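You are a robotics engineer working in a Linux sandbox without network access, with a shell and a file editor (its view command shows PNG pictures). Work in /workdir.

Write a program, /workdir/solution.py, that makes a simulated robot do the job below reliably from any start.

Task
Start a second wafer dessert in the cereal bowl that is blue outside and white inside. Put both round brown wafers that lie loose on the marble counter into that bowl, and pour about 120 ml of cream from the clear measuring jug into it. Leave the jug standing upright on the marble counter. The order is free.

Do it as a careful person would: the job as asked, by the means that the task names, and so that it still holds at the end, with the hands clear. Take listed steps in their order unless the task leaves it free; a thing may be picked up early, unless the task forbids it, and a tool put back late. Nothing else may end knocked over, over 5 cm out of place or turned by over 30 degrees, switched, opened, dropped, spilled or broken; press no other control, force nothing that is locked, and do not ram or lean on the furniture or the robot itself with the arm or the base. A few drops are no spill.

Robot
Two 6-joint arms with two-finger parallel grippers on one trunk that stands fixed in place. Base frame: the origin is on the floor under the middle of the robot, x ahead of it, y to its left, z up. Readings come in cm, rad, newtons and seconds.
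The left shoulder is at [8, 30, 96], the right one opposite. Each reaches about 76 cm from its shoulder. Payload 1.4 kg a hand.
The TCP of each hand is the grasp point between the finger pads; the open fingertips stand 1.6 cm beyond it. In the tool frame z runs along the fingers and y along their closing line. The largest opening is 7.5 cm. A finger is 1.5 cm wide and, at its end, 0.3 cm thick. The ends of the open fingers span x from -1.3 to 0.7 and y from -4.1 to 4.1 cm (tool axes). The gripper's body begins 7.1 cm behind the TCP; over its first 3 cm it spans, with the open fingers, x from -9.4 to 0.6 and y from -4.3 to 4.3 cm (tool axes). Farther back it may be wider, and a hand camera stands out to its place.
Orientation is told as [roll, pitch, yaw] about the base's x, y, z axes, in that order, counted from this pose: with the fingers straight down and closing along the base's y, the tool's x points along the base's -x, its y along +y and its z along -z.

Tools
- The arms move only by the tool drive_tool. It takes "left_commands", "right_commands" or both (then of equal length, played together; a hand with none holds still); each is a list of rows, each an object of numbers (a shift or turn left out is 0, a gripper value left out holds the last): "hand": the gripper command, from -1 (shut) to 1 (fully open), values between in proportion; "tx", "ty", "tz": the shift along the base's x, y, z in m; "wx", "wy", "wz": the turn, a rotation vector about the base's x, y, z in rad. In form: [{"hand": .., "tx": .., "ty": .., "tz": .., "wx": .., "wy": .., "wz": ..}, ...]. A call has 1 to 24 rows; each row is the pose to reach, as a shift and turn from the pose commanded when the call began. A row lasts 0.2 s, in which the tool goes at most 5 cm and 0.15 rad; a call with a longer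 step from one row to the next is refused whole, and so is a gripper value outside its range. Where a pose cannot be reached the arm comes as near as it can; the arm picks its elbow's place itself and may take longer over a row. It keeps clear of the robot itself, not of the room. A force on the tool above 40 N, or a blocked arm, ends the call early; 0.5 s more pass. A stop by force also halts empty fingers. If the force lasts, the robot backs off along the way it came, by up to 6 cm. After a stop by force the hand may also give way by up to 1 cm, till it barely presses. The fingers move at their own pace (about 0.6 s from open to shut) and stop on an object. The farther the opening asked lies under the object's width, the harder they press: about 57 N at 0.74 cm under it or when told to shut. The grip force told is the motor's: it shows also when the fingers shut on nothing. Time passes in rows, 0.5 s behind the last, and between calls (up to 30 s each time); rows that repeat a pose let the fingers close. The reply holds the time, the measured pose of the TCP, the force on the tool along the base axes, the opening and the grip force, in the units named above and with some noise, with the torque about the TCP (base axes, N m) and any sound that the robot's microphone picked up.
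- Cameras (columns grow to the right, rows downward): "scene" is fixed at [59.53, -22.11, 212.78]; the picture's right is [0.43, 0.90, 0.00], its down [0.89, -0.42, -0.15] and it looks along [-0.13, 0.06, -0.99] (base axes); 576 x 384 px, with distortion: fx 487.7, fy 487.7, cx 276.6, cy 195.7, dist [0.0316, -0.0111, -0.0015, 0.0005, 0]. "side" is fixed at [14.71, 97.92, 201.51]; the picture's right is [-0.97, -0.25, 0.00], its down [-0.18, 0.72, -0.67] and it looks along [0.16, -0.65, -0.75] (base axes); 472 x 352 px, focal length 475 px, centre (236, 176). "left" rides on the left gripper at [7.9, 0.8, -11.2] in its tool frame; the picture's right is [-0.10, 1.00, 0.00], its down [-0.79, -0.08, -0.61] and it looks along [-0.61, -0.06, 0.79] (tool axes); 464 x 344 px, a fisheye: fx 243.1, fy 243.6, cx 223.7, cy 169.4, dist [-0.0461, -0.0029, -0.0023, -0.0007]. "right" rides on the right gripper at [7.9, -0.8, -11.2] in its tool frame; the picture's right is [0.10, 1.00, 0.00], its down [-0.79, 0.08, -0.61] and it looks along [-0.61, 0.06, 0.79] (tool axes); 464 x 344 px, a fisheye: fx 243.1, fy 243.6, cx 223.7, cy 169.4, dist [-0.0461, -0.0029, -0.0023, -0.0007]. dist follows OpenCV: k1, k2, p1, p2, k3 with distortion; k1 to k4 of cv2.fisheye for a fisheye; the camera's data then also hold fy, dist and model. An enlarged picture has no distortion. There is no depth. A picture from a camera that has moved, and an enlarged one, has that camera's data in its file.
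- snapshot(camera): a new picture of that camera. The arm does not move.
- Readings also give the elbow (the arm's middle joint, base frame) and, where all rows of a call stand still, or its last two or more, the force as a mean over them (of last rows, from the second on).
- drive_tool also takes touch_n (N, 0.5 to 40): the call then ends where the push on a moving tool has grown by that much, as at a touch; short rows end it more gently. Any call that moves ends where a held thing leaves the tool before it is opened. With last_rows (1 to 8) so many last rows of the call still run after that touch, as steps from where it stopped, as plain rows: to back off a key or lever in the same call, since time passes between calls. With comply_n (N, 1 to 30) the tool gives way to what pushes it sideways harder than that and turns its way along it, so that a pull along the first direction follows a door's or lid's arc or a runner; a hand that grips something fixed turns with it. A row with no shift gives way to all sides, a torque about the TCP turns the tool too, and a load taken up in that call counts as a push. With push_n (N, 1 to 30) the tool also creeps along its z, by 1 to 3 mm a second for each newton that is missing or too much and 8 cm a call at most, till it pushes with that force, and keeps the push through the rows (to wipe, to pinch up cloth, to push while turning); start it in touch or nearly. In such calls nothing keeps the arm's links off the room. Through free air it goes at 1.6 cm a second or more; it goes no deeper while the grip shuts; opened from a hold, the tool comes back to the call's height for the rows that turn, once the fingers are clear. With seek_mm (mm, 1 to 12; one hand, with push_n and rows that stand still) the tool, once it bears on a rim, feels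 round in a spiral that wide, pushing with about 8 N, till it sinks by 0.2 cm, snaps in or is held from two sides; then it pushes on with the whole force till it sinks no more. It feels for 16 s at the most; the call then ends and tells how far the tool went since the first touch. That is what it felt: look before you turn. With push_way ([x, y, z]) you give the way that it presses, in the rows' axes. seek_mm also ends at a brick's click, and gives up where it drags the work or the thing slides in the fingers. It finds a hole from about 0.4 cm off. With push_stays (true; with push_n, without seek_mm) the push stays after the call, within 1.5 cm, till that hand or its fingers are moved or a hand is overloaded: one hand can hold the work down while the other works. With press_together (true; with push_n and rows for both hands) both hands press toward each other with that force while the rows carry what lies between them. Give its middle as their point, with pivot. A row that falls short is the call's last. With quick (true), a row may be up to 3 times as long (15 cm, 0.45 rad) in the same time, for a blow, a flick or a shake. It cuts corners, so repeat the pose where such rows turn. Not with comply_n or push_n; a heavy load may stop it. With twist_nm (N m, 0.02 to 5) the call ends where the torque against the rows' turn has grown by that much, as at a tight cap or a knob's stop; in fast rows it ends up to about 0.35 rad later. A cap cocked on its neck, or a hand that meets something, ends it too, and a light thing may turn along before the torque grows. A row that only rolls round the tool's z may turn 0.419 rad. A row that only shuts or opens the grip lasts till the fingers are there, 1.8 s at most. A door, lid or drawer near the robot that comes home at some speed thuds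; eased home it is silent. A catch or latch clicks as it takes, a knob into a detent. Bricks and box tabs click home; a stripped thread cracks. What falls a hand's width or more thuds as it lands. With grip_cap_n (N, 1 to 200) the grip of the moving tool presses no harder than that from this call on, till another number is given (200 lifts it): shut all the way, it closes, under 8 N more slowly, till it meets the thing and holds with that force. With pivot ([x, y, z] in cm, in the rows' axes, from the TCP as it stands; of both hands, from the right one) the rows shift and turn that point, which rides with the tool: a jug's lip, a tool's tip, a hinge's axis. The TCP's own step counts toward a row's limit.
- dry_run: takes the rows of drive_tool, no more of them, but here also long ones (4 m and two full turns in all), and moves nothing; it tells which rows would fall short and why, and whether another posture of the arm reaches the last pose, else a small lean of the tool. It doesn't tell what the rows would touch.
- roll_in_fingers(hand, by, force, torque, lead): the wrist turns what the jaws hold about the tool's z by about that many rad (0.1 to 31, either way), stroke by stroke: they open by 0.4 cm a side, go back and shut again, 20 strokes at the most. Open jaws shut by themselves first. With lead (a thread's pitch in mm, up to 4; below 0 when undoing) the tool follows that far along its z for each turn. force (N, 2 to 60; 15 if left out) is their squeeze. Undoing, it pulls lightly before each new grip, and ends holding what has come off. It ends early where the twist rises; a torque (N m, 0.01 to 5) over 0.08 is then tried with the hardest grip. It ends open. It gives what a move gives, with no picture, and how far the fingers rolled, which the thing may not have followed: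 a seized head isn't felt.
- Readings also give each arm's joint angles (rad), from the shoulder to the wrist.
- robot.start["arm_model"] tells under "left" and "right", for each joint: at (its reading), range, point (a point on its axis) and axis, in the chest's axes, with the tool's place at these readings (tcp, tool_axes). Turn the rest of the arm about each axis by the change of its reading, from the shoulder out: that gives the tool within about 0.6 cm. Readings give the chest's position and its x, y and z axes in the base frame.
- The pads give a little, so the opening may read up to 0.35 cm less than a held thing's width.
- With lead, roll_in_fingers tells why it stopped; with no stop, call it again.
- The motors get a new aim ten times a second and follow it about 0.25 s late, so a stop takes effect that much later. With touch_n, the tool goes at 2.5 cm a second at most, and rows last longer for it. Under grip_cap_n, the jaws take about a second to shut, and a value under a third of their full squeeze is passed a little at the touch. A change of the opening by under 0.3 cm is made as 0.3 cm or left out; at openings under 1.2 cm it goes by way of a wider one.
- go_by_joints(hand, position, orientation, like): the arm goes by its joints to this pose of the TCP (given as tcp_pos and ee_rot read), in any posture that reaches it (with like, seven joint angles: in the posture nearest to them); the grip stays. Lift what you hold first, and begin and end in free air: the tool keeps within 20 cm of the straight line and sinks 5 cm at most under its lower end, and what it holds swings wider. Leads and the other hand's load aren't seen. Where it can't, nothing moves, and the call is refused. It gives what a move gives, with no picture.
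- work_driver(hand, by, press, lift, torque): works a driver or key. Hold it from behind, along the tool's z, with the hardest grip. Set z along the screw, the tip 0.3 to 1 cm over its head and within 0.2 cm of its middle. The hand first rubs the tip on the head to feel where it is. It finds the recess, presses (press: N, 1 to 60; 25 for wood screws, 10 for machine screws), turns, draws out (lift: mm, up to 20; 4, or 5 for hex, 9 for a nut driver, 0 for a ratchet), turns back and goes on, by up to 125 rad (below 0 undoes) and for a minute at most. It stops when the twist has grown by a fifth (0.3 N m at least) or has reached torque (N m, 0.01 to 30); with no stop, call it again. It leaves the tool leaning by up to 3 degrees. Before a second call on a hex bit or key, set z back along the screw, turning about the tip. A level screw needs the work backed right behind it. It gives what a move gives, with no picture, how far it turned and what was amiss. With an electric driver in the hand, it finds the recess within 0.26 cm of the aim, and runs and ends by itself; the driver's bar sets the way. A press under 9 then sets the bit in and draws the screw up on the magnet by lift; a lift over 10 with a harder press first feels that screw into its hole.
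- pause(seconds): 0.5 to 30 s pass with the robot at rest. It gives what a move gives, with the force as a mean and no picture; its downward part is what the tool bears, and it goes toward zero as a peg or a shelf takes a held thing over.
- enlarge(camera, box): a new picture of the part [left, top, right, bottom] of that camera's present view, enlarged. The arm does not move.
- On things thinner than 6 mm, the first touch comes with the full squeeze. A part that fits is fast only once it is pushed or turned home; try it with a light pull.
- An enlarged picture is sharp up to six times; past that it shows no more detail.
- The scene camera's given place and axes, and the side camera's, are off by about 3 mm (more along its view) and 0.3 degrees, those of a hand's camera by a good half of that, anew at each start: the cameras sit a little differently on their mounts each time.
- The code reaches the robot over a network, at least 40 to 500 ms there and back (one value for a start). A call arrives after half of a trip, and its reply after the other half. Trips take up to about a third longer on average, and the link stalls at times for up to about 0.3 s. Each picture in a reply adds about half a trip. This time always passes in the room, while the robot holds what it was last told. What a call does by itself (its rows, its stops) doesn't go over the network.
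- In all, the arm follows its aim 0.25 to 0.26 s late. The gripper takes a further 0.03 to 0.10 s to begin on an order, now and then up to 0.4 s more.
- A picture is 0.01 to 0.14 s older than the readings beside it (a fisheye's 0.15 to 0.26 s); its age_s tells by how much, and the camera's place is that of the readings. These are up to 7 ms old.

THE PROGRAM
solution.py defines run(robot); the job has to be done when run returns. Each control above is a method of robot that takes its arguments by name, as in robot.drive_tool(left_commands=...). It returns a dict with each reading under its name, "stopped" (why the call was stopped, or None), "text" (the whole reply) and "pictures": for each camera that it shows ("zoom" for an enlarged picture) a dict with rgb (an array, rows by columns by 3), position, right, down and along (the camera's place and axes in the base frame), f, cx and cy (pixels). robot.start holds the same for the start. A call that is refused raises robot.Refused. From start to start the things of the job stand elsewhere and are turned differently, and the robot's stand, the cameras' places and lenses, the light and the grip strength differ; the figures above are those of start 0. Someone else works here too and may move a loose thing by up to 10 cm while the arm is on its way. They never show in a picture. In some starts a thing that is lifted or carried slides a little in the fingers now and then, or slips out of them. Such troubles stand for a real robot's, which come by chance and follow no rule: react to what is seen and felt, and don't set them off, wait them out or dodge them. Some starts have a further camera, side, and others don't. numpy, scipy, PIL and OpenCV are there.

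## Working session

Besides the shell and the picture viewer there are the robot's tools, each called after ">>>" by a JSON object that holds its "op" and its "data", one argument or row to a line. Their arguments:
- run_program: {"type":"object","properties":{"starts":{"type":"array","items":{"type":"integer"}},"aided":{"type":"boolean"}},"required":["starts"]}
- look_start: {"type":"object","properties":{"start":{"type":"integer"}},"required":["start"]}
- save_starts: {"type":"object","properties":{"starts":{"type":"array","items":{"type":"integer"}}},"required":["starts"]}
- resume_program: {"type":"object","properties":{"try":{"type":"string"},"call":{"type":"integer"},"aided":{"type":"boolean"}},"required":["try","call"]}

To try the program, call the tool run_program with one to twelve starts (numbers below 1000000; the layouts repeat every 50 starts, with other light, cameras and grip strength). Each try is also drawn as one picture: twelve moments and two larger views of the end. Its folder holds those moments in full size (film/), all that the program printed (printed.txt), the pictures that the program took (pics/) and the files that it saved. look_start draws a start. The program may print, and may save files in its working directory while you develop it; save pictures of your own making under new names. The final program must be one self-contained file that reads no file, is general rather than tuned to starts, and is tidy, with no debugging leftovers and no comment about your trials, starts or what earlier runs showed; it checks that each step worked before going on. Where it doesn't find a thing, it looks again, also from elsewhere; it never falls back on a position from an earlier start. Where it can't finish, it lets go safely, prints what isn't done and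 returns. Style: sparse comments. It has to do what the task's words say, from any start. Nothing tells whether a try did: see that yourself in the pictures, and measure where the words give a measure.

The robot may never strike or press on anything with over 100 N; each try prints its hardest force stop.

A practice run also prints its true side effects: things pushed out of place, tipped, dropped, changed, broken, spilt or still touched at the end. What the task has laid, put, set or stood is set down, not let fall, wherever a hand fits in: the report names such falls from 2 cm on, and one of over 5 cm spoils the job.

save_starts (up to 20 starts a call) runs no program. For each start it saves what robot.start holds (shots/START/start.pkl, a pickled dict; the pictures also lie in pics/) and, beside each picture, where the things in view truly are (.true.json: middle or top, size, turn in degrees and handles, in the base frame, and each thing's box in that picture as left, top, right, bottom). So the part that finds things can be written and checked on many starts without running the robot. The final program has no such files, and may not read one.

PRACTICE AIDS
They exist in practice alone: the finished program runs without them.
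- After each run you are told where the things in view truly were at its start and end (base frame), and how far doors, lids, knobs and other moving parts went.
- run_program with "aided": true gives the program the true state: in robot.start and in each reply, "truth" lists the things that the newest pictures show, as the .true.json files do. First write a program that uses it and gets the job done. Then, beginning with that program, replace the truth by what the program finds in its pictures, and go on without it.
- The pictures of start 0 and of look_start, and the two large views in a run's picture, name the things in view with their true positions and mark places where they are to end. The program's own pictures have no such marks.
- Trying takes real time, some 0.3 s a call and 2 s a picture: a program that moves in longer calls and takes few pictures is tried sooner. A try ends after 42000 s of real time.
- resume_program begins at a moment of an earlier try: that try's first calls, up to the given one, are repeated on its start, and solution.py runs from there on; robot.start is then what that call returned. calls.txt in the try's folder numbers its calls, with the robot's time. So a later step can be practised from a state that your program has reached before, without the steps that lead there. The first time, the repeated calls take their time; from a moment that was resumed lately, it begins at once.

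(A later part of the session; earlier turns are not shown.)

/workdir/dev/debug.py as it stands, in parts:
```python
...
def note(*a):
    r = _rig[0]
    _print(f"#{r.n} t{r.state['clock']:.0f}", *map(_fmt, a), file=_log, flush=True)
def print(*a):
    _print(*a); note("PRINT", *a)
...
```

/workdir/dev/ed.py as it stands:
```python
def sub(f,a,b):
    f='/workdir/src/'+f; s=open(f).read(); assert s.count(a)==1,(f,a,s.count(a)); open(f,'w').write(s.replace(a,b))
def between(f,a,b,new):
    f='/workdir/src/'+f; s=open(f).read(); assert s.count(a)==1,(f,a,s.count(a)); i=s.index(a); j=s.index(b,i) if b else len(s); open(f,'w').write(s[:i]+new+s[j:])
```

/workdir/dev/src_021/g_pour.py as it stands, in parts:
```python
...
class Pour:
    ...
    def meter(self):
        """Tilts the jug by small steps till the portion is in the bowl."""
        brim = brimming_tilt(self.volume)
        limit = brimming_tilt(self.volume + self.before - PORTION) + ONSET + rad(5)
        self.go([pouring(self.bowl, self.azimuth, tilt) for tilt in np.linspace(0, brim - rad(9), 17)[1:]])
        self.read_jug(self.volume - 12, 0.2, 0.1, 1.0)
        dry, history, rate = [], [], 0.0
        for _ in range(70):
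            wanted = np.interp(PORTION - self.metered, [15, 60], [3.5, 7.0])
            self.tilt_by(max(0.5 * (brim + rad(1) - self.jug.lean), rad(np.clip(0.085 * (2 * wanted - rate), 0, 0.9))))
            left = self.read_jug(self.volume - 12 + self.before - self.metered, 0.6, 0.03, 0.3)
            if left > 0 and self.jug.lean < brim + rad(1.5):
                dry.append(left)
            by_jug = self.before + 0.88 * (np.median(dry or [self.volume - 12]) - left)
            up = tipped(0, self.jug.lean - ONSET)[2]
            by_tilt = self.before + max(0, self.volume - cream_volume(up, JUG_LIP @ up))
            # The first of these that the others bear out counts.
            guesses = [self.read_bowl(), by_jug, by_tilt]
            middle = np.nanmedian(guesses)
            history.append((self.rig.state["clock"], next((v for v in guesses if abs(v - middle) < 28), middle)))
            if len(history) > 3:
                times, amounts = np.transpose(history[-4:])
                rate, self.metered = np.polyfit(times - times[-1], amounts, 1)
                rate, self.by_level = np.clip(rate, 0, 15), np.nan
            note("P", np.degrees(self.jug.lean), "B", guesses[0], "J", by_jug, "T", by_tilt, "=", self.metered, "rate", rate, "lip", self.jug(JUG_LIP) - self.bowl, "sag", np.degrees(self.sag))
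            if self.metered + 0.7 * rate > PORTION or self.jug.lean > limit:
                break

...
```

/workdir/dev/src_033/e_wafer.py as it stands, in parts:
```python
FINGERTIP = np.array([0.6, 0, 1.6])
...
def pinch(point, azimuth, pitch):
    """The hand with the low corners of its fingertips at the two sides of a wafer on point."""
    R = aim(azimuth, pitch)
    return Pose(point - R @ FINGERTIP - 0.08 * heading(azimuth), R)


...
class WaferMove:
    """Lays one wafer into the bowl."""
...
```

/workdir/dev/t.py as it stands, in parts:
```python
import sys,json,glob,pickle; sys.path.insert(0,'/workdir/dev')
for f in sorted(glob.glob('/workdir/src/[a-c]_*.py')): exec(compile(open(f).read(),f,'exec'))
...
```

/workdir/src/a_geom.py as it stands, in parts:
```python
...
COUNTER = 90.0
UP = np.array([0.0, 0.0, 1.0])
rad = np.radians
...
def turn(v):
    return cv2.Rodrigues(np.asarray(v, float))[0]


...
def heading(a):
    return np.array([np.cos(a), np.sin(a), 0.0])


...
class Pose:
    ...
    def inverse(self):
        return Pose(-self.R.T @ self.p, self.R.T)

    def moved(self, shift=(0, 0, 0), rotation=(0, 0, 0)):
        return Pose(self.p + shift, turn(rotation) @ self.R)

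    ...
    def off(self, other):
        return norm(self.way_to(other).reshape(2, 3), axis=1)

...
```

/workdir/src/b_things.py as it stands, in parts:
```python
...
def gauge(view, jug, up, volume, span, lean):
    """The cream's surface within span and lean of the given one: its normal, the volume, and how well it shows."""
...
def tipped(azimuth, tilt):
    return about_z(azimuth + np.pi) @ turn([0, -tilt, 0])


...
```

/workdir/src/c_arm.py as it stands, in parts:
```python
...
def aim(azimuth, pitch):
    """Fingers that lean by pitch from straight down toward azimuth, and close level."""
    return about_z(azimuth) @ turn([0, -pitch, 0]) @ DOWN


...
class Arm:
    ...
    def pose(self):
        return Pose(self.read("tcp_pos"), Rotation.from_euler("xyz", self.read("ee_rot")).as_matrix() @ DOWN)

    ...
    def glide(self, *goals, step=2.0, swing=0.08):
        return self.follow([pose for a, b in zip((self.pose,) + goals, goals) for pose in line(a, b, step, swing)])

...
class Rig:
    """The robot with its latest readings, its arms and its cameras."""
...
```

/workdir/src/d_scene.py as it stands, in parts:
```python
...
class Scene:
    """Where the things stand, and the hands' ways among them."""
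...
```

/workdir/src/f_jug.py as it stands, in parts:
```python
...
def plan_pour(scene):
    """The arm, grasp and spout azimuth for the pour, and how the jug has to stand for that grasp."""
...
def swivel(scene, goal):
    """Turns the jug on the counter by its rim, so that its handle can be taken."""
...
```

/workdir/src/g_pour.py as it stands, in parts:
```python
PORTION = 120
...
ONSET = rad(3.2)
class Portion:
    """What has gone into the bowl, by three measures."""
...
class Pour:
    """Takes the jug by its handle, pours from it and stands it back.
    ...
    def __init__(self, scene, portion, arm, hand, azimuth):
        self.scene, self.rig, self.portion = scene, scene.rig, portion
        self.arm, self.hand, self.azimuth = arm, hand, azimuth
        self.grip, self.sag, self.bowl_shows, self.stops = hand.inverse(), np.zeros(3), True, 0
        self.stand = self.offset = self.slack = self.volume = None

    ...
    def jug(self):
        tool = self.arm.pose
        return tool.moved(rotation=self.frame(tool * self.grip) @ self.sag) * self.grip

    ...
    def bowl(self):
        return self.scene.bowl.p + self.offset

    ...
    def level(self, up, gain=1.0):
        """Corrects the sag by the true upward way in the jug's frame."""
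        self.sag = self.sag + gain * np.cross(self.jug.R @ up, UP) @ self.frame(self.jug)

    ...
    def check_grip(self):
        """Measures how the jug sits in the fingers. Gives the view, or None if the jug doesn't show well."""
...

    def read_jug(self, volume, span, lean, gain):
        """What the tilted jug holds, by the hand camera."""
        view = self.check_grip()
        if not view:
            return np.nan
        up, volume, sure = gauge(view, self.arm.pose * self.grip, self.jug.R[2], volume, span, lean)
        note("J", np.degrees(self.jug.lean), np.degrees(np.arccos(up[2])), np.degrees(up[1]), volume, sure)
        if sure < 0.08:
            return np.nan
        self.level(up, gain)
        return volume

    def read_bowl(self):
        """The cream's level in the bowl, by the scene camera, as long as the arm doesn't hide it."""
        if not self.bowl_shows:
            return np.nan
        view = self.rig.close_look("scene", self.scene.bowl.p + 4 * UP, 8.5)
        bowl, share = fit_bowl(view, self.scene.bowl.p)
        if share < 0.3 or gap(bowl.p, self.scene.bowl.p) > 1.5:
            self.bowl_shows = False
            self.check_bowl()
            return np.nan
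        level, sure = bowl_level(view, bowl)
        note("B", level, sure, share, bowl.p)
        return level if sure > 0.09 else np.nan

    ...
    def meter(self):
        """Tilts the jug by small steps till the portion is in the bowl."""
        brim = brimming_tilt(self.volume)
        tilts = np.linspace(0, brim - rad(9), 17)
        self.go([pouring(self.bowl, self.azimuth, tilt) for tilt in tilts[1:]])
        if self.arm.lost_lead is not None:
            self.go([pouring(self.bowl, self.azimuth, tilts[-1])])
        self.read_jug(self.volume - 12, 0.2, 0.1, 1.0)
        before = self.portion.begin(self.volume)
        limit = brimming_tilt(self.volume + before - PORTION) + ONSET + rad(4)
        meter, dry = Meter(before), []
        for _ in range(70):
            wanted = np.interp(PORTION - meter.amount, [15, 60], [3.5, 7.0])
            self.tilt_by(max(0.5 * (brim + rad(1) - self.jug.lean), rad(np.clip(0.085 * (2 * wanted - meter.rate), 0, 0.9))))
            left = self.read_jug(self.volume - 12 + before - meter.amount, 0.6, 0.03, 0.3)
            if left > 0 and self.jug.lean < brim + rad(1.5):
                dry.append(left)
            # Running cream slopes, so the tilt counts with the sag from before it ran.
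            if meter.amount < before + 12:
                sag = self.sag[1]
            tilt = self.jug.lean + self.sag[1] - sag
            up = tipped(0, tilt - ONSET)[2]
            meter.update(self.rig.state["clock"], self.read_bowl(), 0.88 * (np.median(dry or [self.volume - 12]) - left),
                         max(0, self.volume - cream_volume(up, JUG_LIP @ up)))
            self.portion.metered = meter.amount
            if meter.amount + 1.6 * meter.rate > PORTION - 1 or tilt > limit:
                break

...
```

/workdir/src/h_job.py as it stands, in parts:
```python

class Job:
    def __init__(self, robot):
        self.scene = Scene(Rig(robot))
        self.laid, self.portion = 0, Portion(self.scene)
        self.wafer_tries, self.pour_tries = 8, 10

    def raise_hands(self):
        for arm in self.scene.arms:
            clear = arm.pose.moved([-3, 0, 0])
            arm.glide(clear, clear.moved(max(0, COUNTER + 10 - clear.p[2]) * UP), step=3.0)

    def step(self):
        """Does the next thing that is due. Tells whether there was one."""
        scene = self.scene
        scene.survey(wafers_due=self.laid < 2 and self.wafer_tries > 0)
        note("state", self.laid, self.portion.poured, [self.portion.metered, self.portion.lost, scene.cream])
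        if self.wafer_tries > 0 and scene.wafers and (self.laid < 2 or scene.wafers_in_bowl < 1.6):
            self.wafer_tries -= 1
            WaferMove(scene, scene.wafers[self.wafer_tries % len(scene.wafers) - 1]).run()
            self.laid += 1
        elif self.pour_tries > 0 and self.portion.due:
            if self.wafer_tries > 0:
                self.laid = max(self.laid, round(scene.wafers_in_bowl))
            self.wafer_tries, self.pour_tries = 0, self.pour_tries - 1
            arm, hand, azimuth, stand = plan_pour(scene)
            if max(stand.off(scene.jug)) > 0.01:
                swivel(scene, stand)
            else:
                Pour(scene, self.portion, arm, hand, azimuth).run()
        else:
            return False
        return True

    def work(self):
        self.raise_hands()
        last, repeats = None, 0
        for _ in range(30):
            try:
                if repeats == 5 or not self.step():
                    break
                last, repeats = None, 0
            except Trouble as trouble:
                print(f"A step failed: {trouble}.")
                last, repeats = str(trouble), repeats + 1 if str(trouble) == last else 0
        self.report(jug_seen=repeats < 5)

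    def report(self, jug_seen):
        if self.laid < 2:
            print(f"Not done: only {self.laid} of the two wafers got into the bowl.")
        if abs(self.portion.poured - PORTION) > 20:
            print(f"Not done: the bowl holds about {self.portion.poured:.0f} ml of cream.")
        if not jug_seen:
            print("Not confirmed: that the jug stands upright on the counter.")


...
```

```bash
cd /workdir; cp -r src dev/src_035
cat > /tmp/e.py <<'E'
import sys; sys.path.insert(0,'/workdir/dev')
from ed import *
sub('e_wafer.py','''    R = aim(azimuth, pitch)
    return Pose(point - R @ FINGERTIP - 0.08 * heading(azimuth), R)''','''    R, beyond = aim(azimuth, pitch), np.interp(pitch, rad([36, 51]), [-0.08, 0.45])
    return Pose(point - R @ FINGERTIP + beyond * heading(azimuth), R)''')
sub('g_pour.py','''self.grip, self.sag, self.bowl_shows, self.stops = hand.inverse(), np.zeros(3), True, 0''',
 '''self.grip, self.sag, self.slope = hand.inverse(), np.zeros(3), 0.0
        self.bowl_shows, self.stops = True, 0''')
between('g_pour.py','    def read_jug(self','    def read_bowl(self','''    def read_jug(self, volume, span, lean, gain, running=False):
        """What the tilted jug holds, by the hand camera. Running cream slopes toward the lip."""
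        view = self.check_grip()
        if not view:
            return np.nan
        expected = turn([0, self.slope, 0]) @ self.jug.R[2]
        up, volume, sure = gauge(view, self.arm.pose * self.grip, expected, volume, span, lean)
        note("J", np.degrees(self.jug.lean), np.degrees(np.arccos(up[2])), np.degrees(up[1]), volume, sure, "slope", np.degrees(self.slope))
        if sure < 0.08:
            return np.nan
        if running:
            self.slope += gain * np.cross(expected, up)[1]
        else:
            self.level(up, gain)
        return volume

''')
sub('g_pour.py','''            left = self.read_jug(self.volume - 12 + before - meter.amount, 0.6, 0.03, 0.3)
''','''            left = self.read_jug(self.volume - 12 + before - meter.amount, 0.6, 0.03, 0.3, meter.amount > before + 12)
''')
sub('g_pour.py','''            # Running cream slopes, so the tilt counts with the sag from before it ran.
            if meter.amount < before + 12:
                sag = self.sag[1]
            tilt = self.jug.lean + self.sag[1] - sag
            up = tipped(0, tilt - ONSET)[2]
''','''            up = tipped(0, self.jug.lean - ONSET)[2]
''')
sub('g_pour.py','PORTION - 1 or tilt > limit:','PORTION - 1 or self.jug.lean > limit:')
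open('/workdir/src/h_job.py','w').write('''

class Job:
    def __init__(self, robot):
        self.scene = Scene(Rig(robot))
        self.portion = Portion(self.scene)
        self.laid, self.jug_stands = 0, False

    def raise_hands(self, _):
        for arm in self.scene.arms:
            clear = arm.pose.moved([-3, 0, 0])
            arm.glide(clear, clear.moved(max(0, COUNTER + 10 - clear.p[2]) * UP), step=3.0)
        return True

    def survey(self, wafers_due):
        self.jug_stands = False
        self.scene.survey(wafers_due)
        self.jug_stands = True
        note("state", self.laid, self.portion.poured, [self.portion.metered, self.portion.lost, self.scene.cream])

    def lay_wafers(self, count):
        scene = self.scene
        self.survey(wafers_due=self.laid < 2)
        if not scene.wafers or self.laid >= 2 and scene.wafers_in_bowl > 1.6:
            self.laid = max(self.laid, round(scene.wafers_in_bowl))
            return True
        WaferMove(scene, scene.wafers[count % len(scene.wafers)]).run()
        self.laid += 1
        return False

    def pour_cream(self, _):
        scene = self.scene
        self.survey(wafers_due=False)
        if not self.portion.due:
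            return True
        arm, hand, azimuth, stand = plan_pour(scene)
        self.jug_stands = False
        if max(stand.off(scene.jug)) > 0.01:
            swivel(scene, stand)
        else:
            Pour(scene, self.portion, arm, hand, azimuth).run()
        return False

    @staticmethod
    def see_through(part, most):
        """Repeats a part of the job till it finds nothing left to do, or keeps failing in the same way."""
        failures = []
        for count in range(most):
            try:
                if part(count):
                    return
                failures = []
            except Trouble as trouble:
                print(f"A step failed: {trouble}.")
                failures.append(str(trouble))
                if failures.count(str(trouble)) == 5:
                    return

    def work(self):
        for part, most in ((self.raise_hands, 2), (self.lay_wafers, 14), (self.pour_cream, 14)):
            self.see_through(part, most)
        if self.laid < 2:
            print(f"Not done: only {self.laid} of the two wafers got into the bowl.")
        if abs(self.portion.poured - PORTION) > 20:
            print(f"Not done: the bowl holds about {self.portion.poured:.0f} ml of cream.")
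        if not self.jug_stands:
            print("Not confirmed: that the jug stands upright on the counter.")


def run(robot):
    Job(robot).work()
''')
E
python3 /tmp/e.py; sh dev/build.sh; cat dev/pp.sh; cat dev/t.py | head -50
```

```text
1576 solution.py
#!/bin/sh
# pour digest
grep -h " tilt \| P \| B \| U \|state\|PRINT\|TEXT\|bar " runs/$1/log.txt | grep -v TRUE | awk '{ if ($3=="B") {b=$4" "$5} else if ($3=="tilt") {t=$0; sub(/^[^ ]* [^ ]* tilt /,"",t); sub(/dq.*/,"",t)} else if ($3=="P") {p=$0; sub(/^[^ ]* /,"",p); print p,"("b")",t; b=""} else print }' | tr -s ' ' | cut -c1-230
import sys,json,glob,pickle; sys.path.insert(0,'/workdir/dev')
for f in sorted(glob.glob('/workdir/src/[a-c]_*.py')): exec(compile(open(f).read(),f,'exec'))
np.set_printoptions(precision=2,suppress=True,linewidth=160)
def lv(f):
    import vis; return View(vis.load(f[:-4] if f.endswith('.png') else f))
def draw(view,edges,pose,k=2,im=None,col=(0,0,255)):
    if im is None: im=cv2.resize(view.rgb[:,:,::-1].astype('u1'),None,fx=k,fy=k,interpolation=cv2.INTER_CUBIC)
    for e in edges:
        for u in view.project(pose(e.points if isinstance(e,Edge) else e)):
            if np.abs(u).max()<5000: cv2.circle(im,tuple(((u+.5)*k-.5).round().astype(int).tolist()),1,col,-1)
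    return im
def sheet(ims,cols,w=None,out='/workdir/dev/m1.png'):
    if w: ims=[cv2.resize(i,None,fx=w/i.shape[1],fy=w/i.shape[1],interpolation=cv2.INTER_AREA) for i in ims]
    W=max(i.shape[1] for i in ims);H=max(i.shape[0] for i in ims); c=np.zeros((H*-(-len(ims)//cols),W*cols,3),'u1')
    for k,i in enumerate(ims): c[k//cols*H:k//cols*H+i.shape[0],k%cols*W:k%cols*W+i.shape[1]]=i
    cv2.imwrite(out,c)
```

>>> {"op": "run_program", "data": {
  "starts": [14,29,16,9],
  "aided": true
}}

```text
start 14: the program ran to its end; ended at 310 s after 198 calls; force stops 0; side effects: none; picture: runs/036_start14/film.png
truly, at the start (base frame, cm): vanilla wafer middle [72.8, 21.6, 90.4], turned -19.0 degrees; cereal bowl middle [66.3, 4.3, 93.4], turned -28.0 degrees; vanilla wafer middle [52.8, -1.3, 90.4], turned 134.0 degrees; measuring jug middle [58.9, -22.9, 97.2], turned -176.0 degrees; counter front top [61.0, -5.0, 90.0], turned -90.0 degrees; right dish cupboard door middle [52.4, -31.9, 51.1], turned to 0.0 degrees (shut 0.0, open 108.0); top utensil unit drawer middle [72.3, 53.0, 78.0], slid to 0.0 (shut 0.0, open 47.5); kitchen scale tare button middle [69.8, 59.9, 91.9], slid to -0.0 (shut 0.0, open 0.2)
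truly, at the end (base frame, cm): vanilla wafer middle [69.9, 5.8, 93.0], turned -63.0 degrees; cereal bowl middle [66.3, 4.3, 93.4], turned -28.0 degrees; vanilla wafer middle [67.7, 8.0, 93.1], turned 174.0 degrees; measuring jug middle [59.4, -15.2, 97.2], turned -172.0 degrees; counter front top [61.0, -5.0, 90.0], turned -90.0 degrees
truly, parts that move: right dish cupboard door turns from 0 (shut) to 108 (open) degrees: 0 at the start, 0 to 0 on the way, 0 at the end; top utensil unit drawer slides from 0 (shut) to 475 (open) mm: 0 at the start, 0 to 0 on the way, 0 at the end; kitchen scale tare button slides from 0 (shut) to 2 (open) mm: -0 at the start, -0 to -0 on the way, -0 at the end; left dish cupboard door turns from 0 (shut) to 108 (open) degrees: 0 at the start, 0 to 0 on the way, 0 at the end

start 29: the program ran to its end; ended at 1419 s after 871 calls; force stops 0; side effects: none; picture: runs/036_start29/film.png
truly, at the start (base frame, cm): vanilla wafer middle [69.3, 21.0, 90.4], turned -14.0 degrees; cereal bowl middle [66.8, 2.4, 93.4], turned -77.0 degrees; vanilla wafer middle [51.6, -1.3, 90.4], turned 156.0 degrees; measuring jug middle [60.3, -23.0, 97.2], turned 173.0 degrees; counter front top [61.0, -5.0, 90.0], turned -90.0 degrees; right dish cupboard door middle [52.4, -31.9, 51.1], turned to 0.0 degrees (shut 0.0, open 108.0); top utensil unit drawer middle [72.3, 53.0, 78.0], slid to 0.0 (shut 0.0, open 47.5); kitchen scale tare button middle [69.8, 59.9, 91.9], slid to -0.0 (shut 0.0, open 0.2)
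truly, at the end (base frame, cm): vanilla wafer middle [69.3, 21.0, 90.4], turned -14.0 degrees; cereal bowl middle [70.9, -6.1, 93.4], turned -74.0 degrees; vanilla wafer middle [70.4, -6.8, 92.7], turned -163.0 degrees; measuring jug middle [56.7, -25.2, 97.2], turned -126.0 degrees; counter front top [61.0, -5.0, 90.0], turned -90.0 degrees
truly, parts that move: right dish cupboard door turns from 0 (shut) to 108 (open) degrees: 0 at the start, 0 to 0 on the way, 0 at the end; top utensil unit drawer slides from 0 (shut) to 475 (open) mm: 0 at the start, 0 to 0 on the way, 0 at the end; kitchen scale tare button slides from 0 (shut) to 2 (open) mm: -0 at the start, -0 to -0 on the way, -0 at the end; left dish cupboard door turns from 0 (shut) to 108 (open) degrees: 0 at the start, 0 to 0 on the way, 0 at the end; stand mixer beater turns from 0 (shut) to 180 (open) degrees: 0 at the start, 0 to 0 on the way, 0 at the end
A step failed: the bowl isn't where the hand can reach into it.
A step failed: no hand can take the wafer to the bowl.
A step failed: no hand can take the wafer to the bowl.
A step failed: no hand can take the wafer to the bowl.
A step failed: no hand can take the wafer to the bowl.
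A step failed: no hand can take the wafer to the bowl.
A step failed: no hand can take the wafer to the bowl.
Not done: only 1 of the two wafers got into the bowl.
Not confirmed: that the jug stands upright on the counter.

start 16: the program ran to its end; ended at 281 s after 193 calls; force stops 0; side effects: none; picture: runs/036_start16/film.png
truly, at the start (base frame, cm): vanilla wafer middle [63.1, 21.9, 90.4], turned -151.0 degrees; cereal bowl middle [68.1, -0.3, 93.4], turned -104.0 degrees; vanilla wafer middle [52.1, -6.5, 90.4], turned 48.0 degrees; measuring jug middle [58.7, -26.8, 97.2], turned 47.0 degrees; counter front top [61.0, -5.0, 90.0], turned -90.0 degrees; top utensil unit drawer middle [72.3, 53.0, 78.0], slid to 0.0 (shut 0.0, open 47.5); kitchen scale tare button middle [69.8, 59.9, 91.9], slid to -0.0 (shut 0.0, open 0.2); right dish cupboard door middle [52.4, -31.9, 51.1], turned to 0.0 degrees (shut 0.0, open 108.0)
truly, at the end (base frame, cm): vanilla wafer middle [70.0, -1.0, 92.9], turned -148.0 degrees; cereal bowl middle [68.1, -0.3, 93.4], turned -104.0 degrees; vanilla wafer middle [67.1, -0.7, 92.9], turned 112.0 degrees; measuring jug middle [60.6, -29.5, 97.2], turned -53.0 degrees; counter front top [61.0, -5.0, 90.0], turned -90.0 degrees
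truly, parts that move: top utensil unit drawer slides from 0 (shut) to 475 (open) mm: 0 at the start, 0 to 0 on the way, 0 at the end; kitchen scale tare button slides from 0 (shut) to 2 (open) mm: -0 at the start, -0 to -0 on the way, -0 at the end; right dish cupboard door turns from 0 (shut) to 108 (open) degrees: 0 at the start, 0 to 0 on the way, 0 at the end; left dish cupboard door turns from 0 (shut) to 108 (open) degrees: 0 at the start, 0 to 0 on the way, 0 at the end; second utensil unit drawer slides from 0 (shut) to 475 (open) mm: 0 at the start, 0 to 0 on the way, 0 at the end; stand mixer beater turns from 0 (shut) to 180 (open) degrees: 0 at the start, 0 to 0 on the way, 0 at the end; stand mixer head turns from 0 (shut) to 50 (open) degrees: -0 at the start, -0 to -0 on the way, -0 at the end

start 9: the program ran to its end; ended at 327 s after 211 calls; force stops 0; side effects: none; picture: runs/036_start9/film.png
truly, at the start (base frame, cm): vanilla wafer middle [60.3, 28.6, 90.4], turned -31.0 degrees; cereal bowl middle [45.9, 6.4, 93.4], turned 171.0 degrees; vanilla wafer middle [44.1, -5.3, 90.4], turned -126.0 degrees; measuring jug middle [51.8, -23.9, 97.2], turned 35.0 degrees; counter front top [51.0, 0.0, 90.0], turned -90.0 degrees; right dish cupboard door middle [42.4, -26.9, 51.1], turned to 0.0 degrees (shut 0.0, open 108.0); left dish cupboard door middle [42.4, 12.9, 51.1], turned to 0.0 degrees (shut 0.0, open 108.0); top utensil unit drawer middle [62.3, 58.0, 78.0], slid to 0.0 (shut 0.0, open 47.5)
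truly, at the end (base frame, cm): vanilla wafer middle [43.8, 6.1, 93.1], turned -39.0 degrees; cereal bowl middle [45.9, 6.4, 93.4], turned 171.0 degrees; vanilla wafer middle [47.2, 10.1, 93.1], turned -114.0 degrees; measuring jug middle [53.0, -27.2, 97.2], turned -30.0 degrees; counter front top [51.0, 0.0, 90.0], turned -90.0 degrees; kitchen scale tare button middle [59.8, 64.9, 91.9], slid to -0.0 (shut 0.0, open 0.2)
truly, parts that move: right dish cupboard door turns from 0 (shut) to 108 (open) degrees: 0 at the start, 0 to 0 on the way, 0 at the end; left dish cupboard door turns from 0 (shut) to 108 (open) degrees: 0 at the start, 0 to 0 on the way, 0 at the end; top utensil unit drawer slides from 0 (shut) to 475 (open) mm: 0 at the start, 0 to 0 on the way, 0 at the end; kitchen scale tare button slides from 0 (shut) to 2 (open) mm: -0 at the start, -0 to -0 on the way, -0 at the end; second utensil unit drawer slides from 0 (shut) to 475 (open) mm: 0 at the start, 0 to 0 on the way, 0 at the end; stand mixer beater turns from 0 (shut) to 180 (open) degrees: 0 at the start, 0 to 0 on the way, 0 at the end; stand mixer head turns from 0 (shut) to 50 (open) degrees: -0 at the start, -0 to -0 on the way, -0 at the end
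A step failed: the wafer isn't held.
```

```bash
cd /workdir
for s in 14 16 9; do echo == $s; grep "state\| U \|PRINT\|TEXT" runs/036_start$s/log.txt | cut -c1-200; done; echo == 29; grep "state\| U \|PRINT\|TEXT\|plan\|TRUE bowl\|strokes" runs/036_start29/log.txt | cut -c1-260 | head -90
```

```text
== 14
#7 t8 state 0 0.00 [0.00 0.00 0.00]
#38 t65 state 1 0.00 [0.00 0.00 0.00]
#69 t120 state 2 0.00 [0.00 0.00 0.00]
#72 t120 state 2 0.00 [0.00 0.00 0.00]
#91 t159 state 2 0.00 [0.00 0.00 0.00]
#94 t170 U 408.41 0.30 POURED 0.00
#193 t299 U 282.23 0.32 POURED 126.18
#198 t307 state 2 126.18 [117.12 126.18 126.28]
== 16
#7 t8 state 0 0.00 [0.00 0.00 0.00]
#34 t55 state 1 0.00 [0.00 0.00 0.00]
#62 t103 state 2 0.00 [0.00 0.00 0.00]
#65 t103 state 2 0.00 [0.00 0.00 0.00]
#86 t145 state 2 0.00 [0.00 0.00 0.00]
#88 t152 U 298.49 0.20 POURED 0.00
#189 t273 U 182.66 0.29 POURED 115.83
#193 t278 state 2 115.20 [115.20 115.83 115.20]
== 9
#7 t8 state 0 0.00 [0.00 0.00 0.00]
#19 t36 PRINT A step failed: the wafer isn't held.
#24 t43 state 0 0.00 [0.00 0.00 0.00]
#49 t87 state 1 0.00 [0.00 0.00 0.00]
#76 t138 state 2 0.00 [0.00 0.00 0.00]
#79 t138 state 2 0.00 [0.00 0.00 0.00]
#100 t181 state 2 0.00 [0.00 0.00 0.00]
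#102 t189 U 312.12 0.25 POURED 0.00
#207 t319 U 180.28 0.28 POURED 131.84
#211 t324 state 2 131.84 [121.41 131.84 135.81]
== 29
#1 t2       TRUE bowl [66.80 2.40 93.40] yaw -77.00 tilt 0
#7 t8 state 0 0.00 [0.00 0.00 0.00]
#7 t8 plan [[3.31 left -60.00 35.00] [-1.77 right -10.00 35.00]]
#8 t19       TRUE bowl [70.90 -6.10 93.40] yaw -75.00 tilt 0
#31 t56 PRINT A step failed: the bowl isn't where the hand can reach into it.
#35 t61 state 0 0.00 [0.00 0.00 0.00]
#35 t61 plan [[-inf left -10.00 48.00]]
#35 t61 PRINT A step failed: no hand can take the wafer to the bowl.
#38 t61 state 0 0.00 [0.00 0.00 0.00]
#38 t61 plan [[-inf left -60.00 35.00] [-1.77 right -10.00 35.00]]
#67 t118 state 1 0.00 [0.00 0.00 0.00]
#67 t118 plan [[-inf left -10.00 48.00]]
#67 t118 PRINT A step failed: no hand can take the wafer to the bowl.
#70 t118 state 1 0.00 [0.00 0.00 0.00]
#70 t118 plan [[-inf left -10.00 48.00]]
#70 t118 PRINT A step failed: no hand can take the wafer to the bowl.
#73 t118 state 1 0.00 [0.00 0.00 0.00]
#73 t118 plan [[-inf left -10.00 48.00]]
#73 t118 PRINT A step failed: no hand can take the wafer to the bowl.
#76 t118 state 1 0.00 [0.00 0.00 0.00]
#76 t118 plan [[-inf left -10.00 48.00]]
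#76 t118 PRINT A step failed: no hand can take the wafer to the bowl.
#79 t118 state 1 0.00 [0.00 0.00 0.00]
#79 t118 plan [[-inf left -10.00 48.00]]
#79 t118 PRINT A step failed: no hand can take the wafer to the bowl.
#82 t118 state 1 0.00 [0.00 0.00 0.00]
#82 t118 pour plans [[-inf left 30.00 -7.47 0.00] [-inf left 30.00 -7.47 0.00] [-inf left 30.00 -157.47 4.00] [-inf right 30.00 -147.47 0.00] [2.90 right 85.00 -137.47 0.00] [2.67 right 80.00 -137.47 0.00]]
#82 t118 strokes [[-inf left [ 4.1   4.1  14.02] 15.00 -174.97] [10.31 right [ 2.9   5.02 14.02] 60.00 -137.47] [-inf left [ 4.1   4.1  14.02] 15.00 157.77] [0.21 right [-2.9   5.02 14.02] 60.00 113.48]]
#102 t177 state 1 0.00 [0.00 0.00 0.00]
#102 t177 pour plans [[-inf left 30.00 163.08 0.00] [-inf left 30.00 163.08 0.00] [-inf left 30.00 -156.92 4.00] [-inf right 30.00 -136.92 0.00] [4.75 right 85.00 -136.92 0.00] [4.52 right 80.00 -136.92 0.00]]
#104 t184 U 301.12 0.22 POURED 0.00
#191 t303 U 204.53 0.18 POURED 96.59
#195 t308 state 1 96.59 [108.87 96.59 87.62]
#195 t308 pour plans [[-inf left 30.00 165.22 0.00] [-inf left 30.00 165.22 0.00] [-inf left 30.00 -164.78 4.00] [-inf right 30.00 -134.78 0.00] [4.75 right 85.00 -134.78 0.00] [4.52 right 80.00 -134.78 0.00]]
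#197 t315 U 201.80 0.19 POURED 99.32
#264 t415 U 202.56 0.20 POURED 98.56
#268 t420 state 1 98.56 [120.14 98.56 90.88]
#268 t420 pour plans [[-inf left 30.00 165.42 0.00] [-inf left 30.00 165.42 0.00] [-inf left 30.00 -164.58 4.00] [-inf right 30.00 -134.58 0.00] [4.75 right 85.00 -134.58 0.00] [4.52 right 80.00 -134.58 0.00]]
#271 t428 U 197.95 0.19 POURED 103.16
#327 t519 U 200.56 0.19 POURED 100.56
#331 t524 state 1 100.56 [122.54 100.56 90.88]
#331 t524 pour plans [[-inf left 30.00 166.68 0.00] [-inf left 30.00 -153.32 8.00] [-inf left 30.00 -163.32 4.00] [-inf right 30.00 -133.32 0.00] [4.76 right 85.00 -133.32 0.00] [4.52 right 80.00 -133.32 0.00]]
#333 t530 U 198.41 0.20 POURED 102.71
#386 t617 U 200.76 0.19 POURED 100.36
#390 t621 state 1 100.36 [122.54 100.36 90.88]
#390 t621 pour plans [[-inf left 30.00 167.66 0.00] [-inf left 30.00 -152.34 8.00] [-inf left 30.00 -162.34 4.00] [-inf right 30.00 -132.34 0.00] [4.75 right 85.00 -132.34 0.00] [4.52 right 80.00 -132.34 0.00]]
#392 t628 U 198.50 0.20 POURED 102.62
#446 t718 U 201.76 0.21 POURED 99.36
#450 t722 state 1 99.36 [122.54 99.36 90.88]
#450 t722 pour plans [[-inf left 30.00 -160.96 8.00] [-inf left 30.00 -150.96 8.00] [-inf left 30.00 -160.96 4.00] [-inf right 30.00 -130.96 0.00] [4.76 right 85.00 -130.96 0.00] [4.52 right 80.00 -130.96 0.00]]
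#453 t730 U 198.36 0.20 POURED 102.76
#509 t822 U 202.24 0.21 POURED 98.88
#513 t826 state 1 98.88 [122.54 98.88 90.88]
#513 t826 pour plans [[-inf left 30.00 169.82 0.00] [-inf left 30.00 -150.18 8.00] [-inf left 30.00 -160.18 4.00] [-inf right 30.00 -130.18 0.00] [4.76 right 85.00 -130.18 0.00] [4.52 right 80.00 -130.18 0.00]]
#515 t833 U 197.82 0.19 POURED 103.30
#568 t921 U 203.62 0.21 POURED 97.50
#572 t926 state 1 97.50 [122.54 97.50 90.88]
#572 t926 pour plans [[-inf left 30.00 -159.27 8.00] [-inf left 30.00 -149.27 8.00] [-inf left 30.00 -159.27 4.00] [-inf right 30.00 -129.27 0.00] [4.75 right 85.00 -129.27 0.00] [4.52 right 80.00 -129.27 0.00]]
#575 t933 U 197.19 0.21 POURED 103.92
#629 t1020 U 203.40 0.21 POURED 97.72
#633 t1025 state 1 97.72 [122.54 97.72 90.88]
#633 t1025 pour plans [[-inf left 30.00 -159.30 8.00] [-inf left 30.00 -149.30 8.00] [-inf left 30.00 -159.30 4.00] [-inf right 30.00 -129.30 0.00] [4.76 right 85.00 -129.30 0.00] [4.52 right 80.00 -129.30 0.00]]
#635 t1031 U 197.53 0.20 POURED 103.59
#687 t1116 U 203.70 0.21 POURED 97.42
#691 t1120 state 1 97.42 [122.54 97.42 90.88]
#691 t1120 pour plans [[-inf left 30.00 -158.98 8.00] [-inf left 30.00 -148.98 8.00] [-inf left 30.00 -158.98 4.00] [-inf right 30.00 -128.98 0.00] [4.75 right 85.00 -128.98 0.00] [4.52 right 80.00 -128.98 0.00]]
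#693 t1127 U 198.09 0.20 POURED 103.02
#746 t1213 U 203.64 0.21 POURED 97.47
#750 t1217 state 1 97.47 [122.54 97.47 90.88]
#750 t1217 pour plans [[-inf left 30.00 -158.57 8.00] [-inf left 30.00 -148.57 8.00] [-inf left 30.00 -158.57 4.00] [-inf right 30.00 -128.57 0.00] [4.75 right 85.00 -128.57 0.00] [4.52 right 80.00 -128.57 0.00]]
#752 t1224 U 198.37 0.21 POURED 102.75
#805 t1310 U 202.32 0.21 POURED 98.80
#809 t1314 state 1 98.80 [122.54 98.80 90.88]
#809 t1314 pour plans [[-inf left 30.00 -157.41 8.00] [-inf left 30.00 -147.41 8.00] [-inf left 30.00 -157.41 4.00] [-inf right 30.00 -127.41 0.00] [4.75 right 85.00 -127.41 0.00] [4.52 right 80.00 -127.41 0.00]]
#811 t1320 U 196.05 0.21 POURED 105.07
#865 t1408 U 200.99 0.21 POURED 100.13
#869 t1412 state 1 100.13 [122.54 100.13 90.88]
#869 t1412 pour plans [[-inf left 30.00 -165.60 8.00] [-inf left 30.00 -145.60 8.00] [-inf left 30.00 -155.60 4.00] [-inf right 30.00 -125.60 0.00] [4.75 right 85.00 -125.60 0.00] [4.52 right 80.00 -125.60 0.00]]
#871 t1418 U 187.02 0.18 POURED 114.10
#871 t1418 PRINT Not done: only 1 of the two wafers got into the bowl.
#871 t1418 PRINT Not confirmed: that the jug stands upright on the counter.
```

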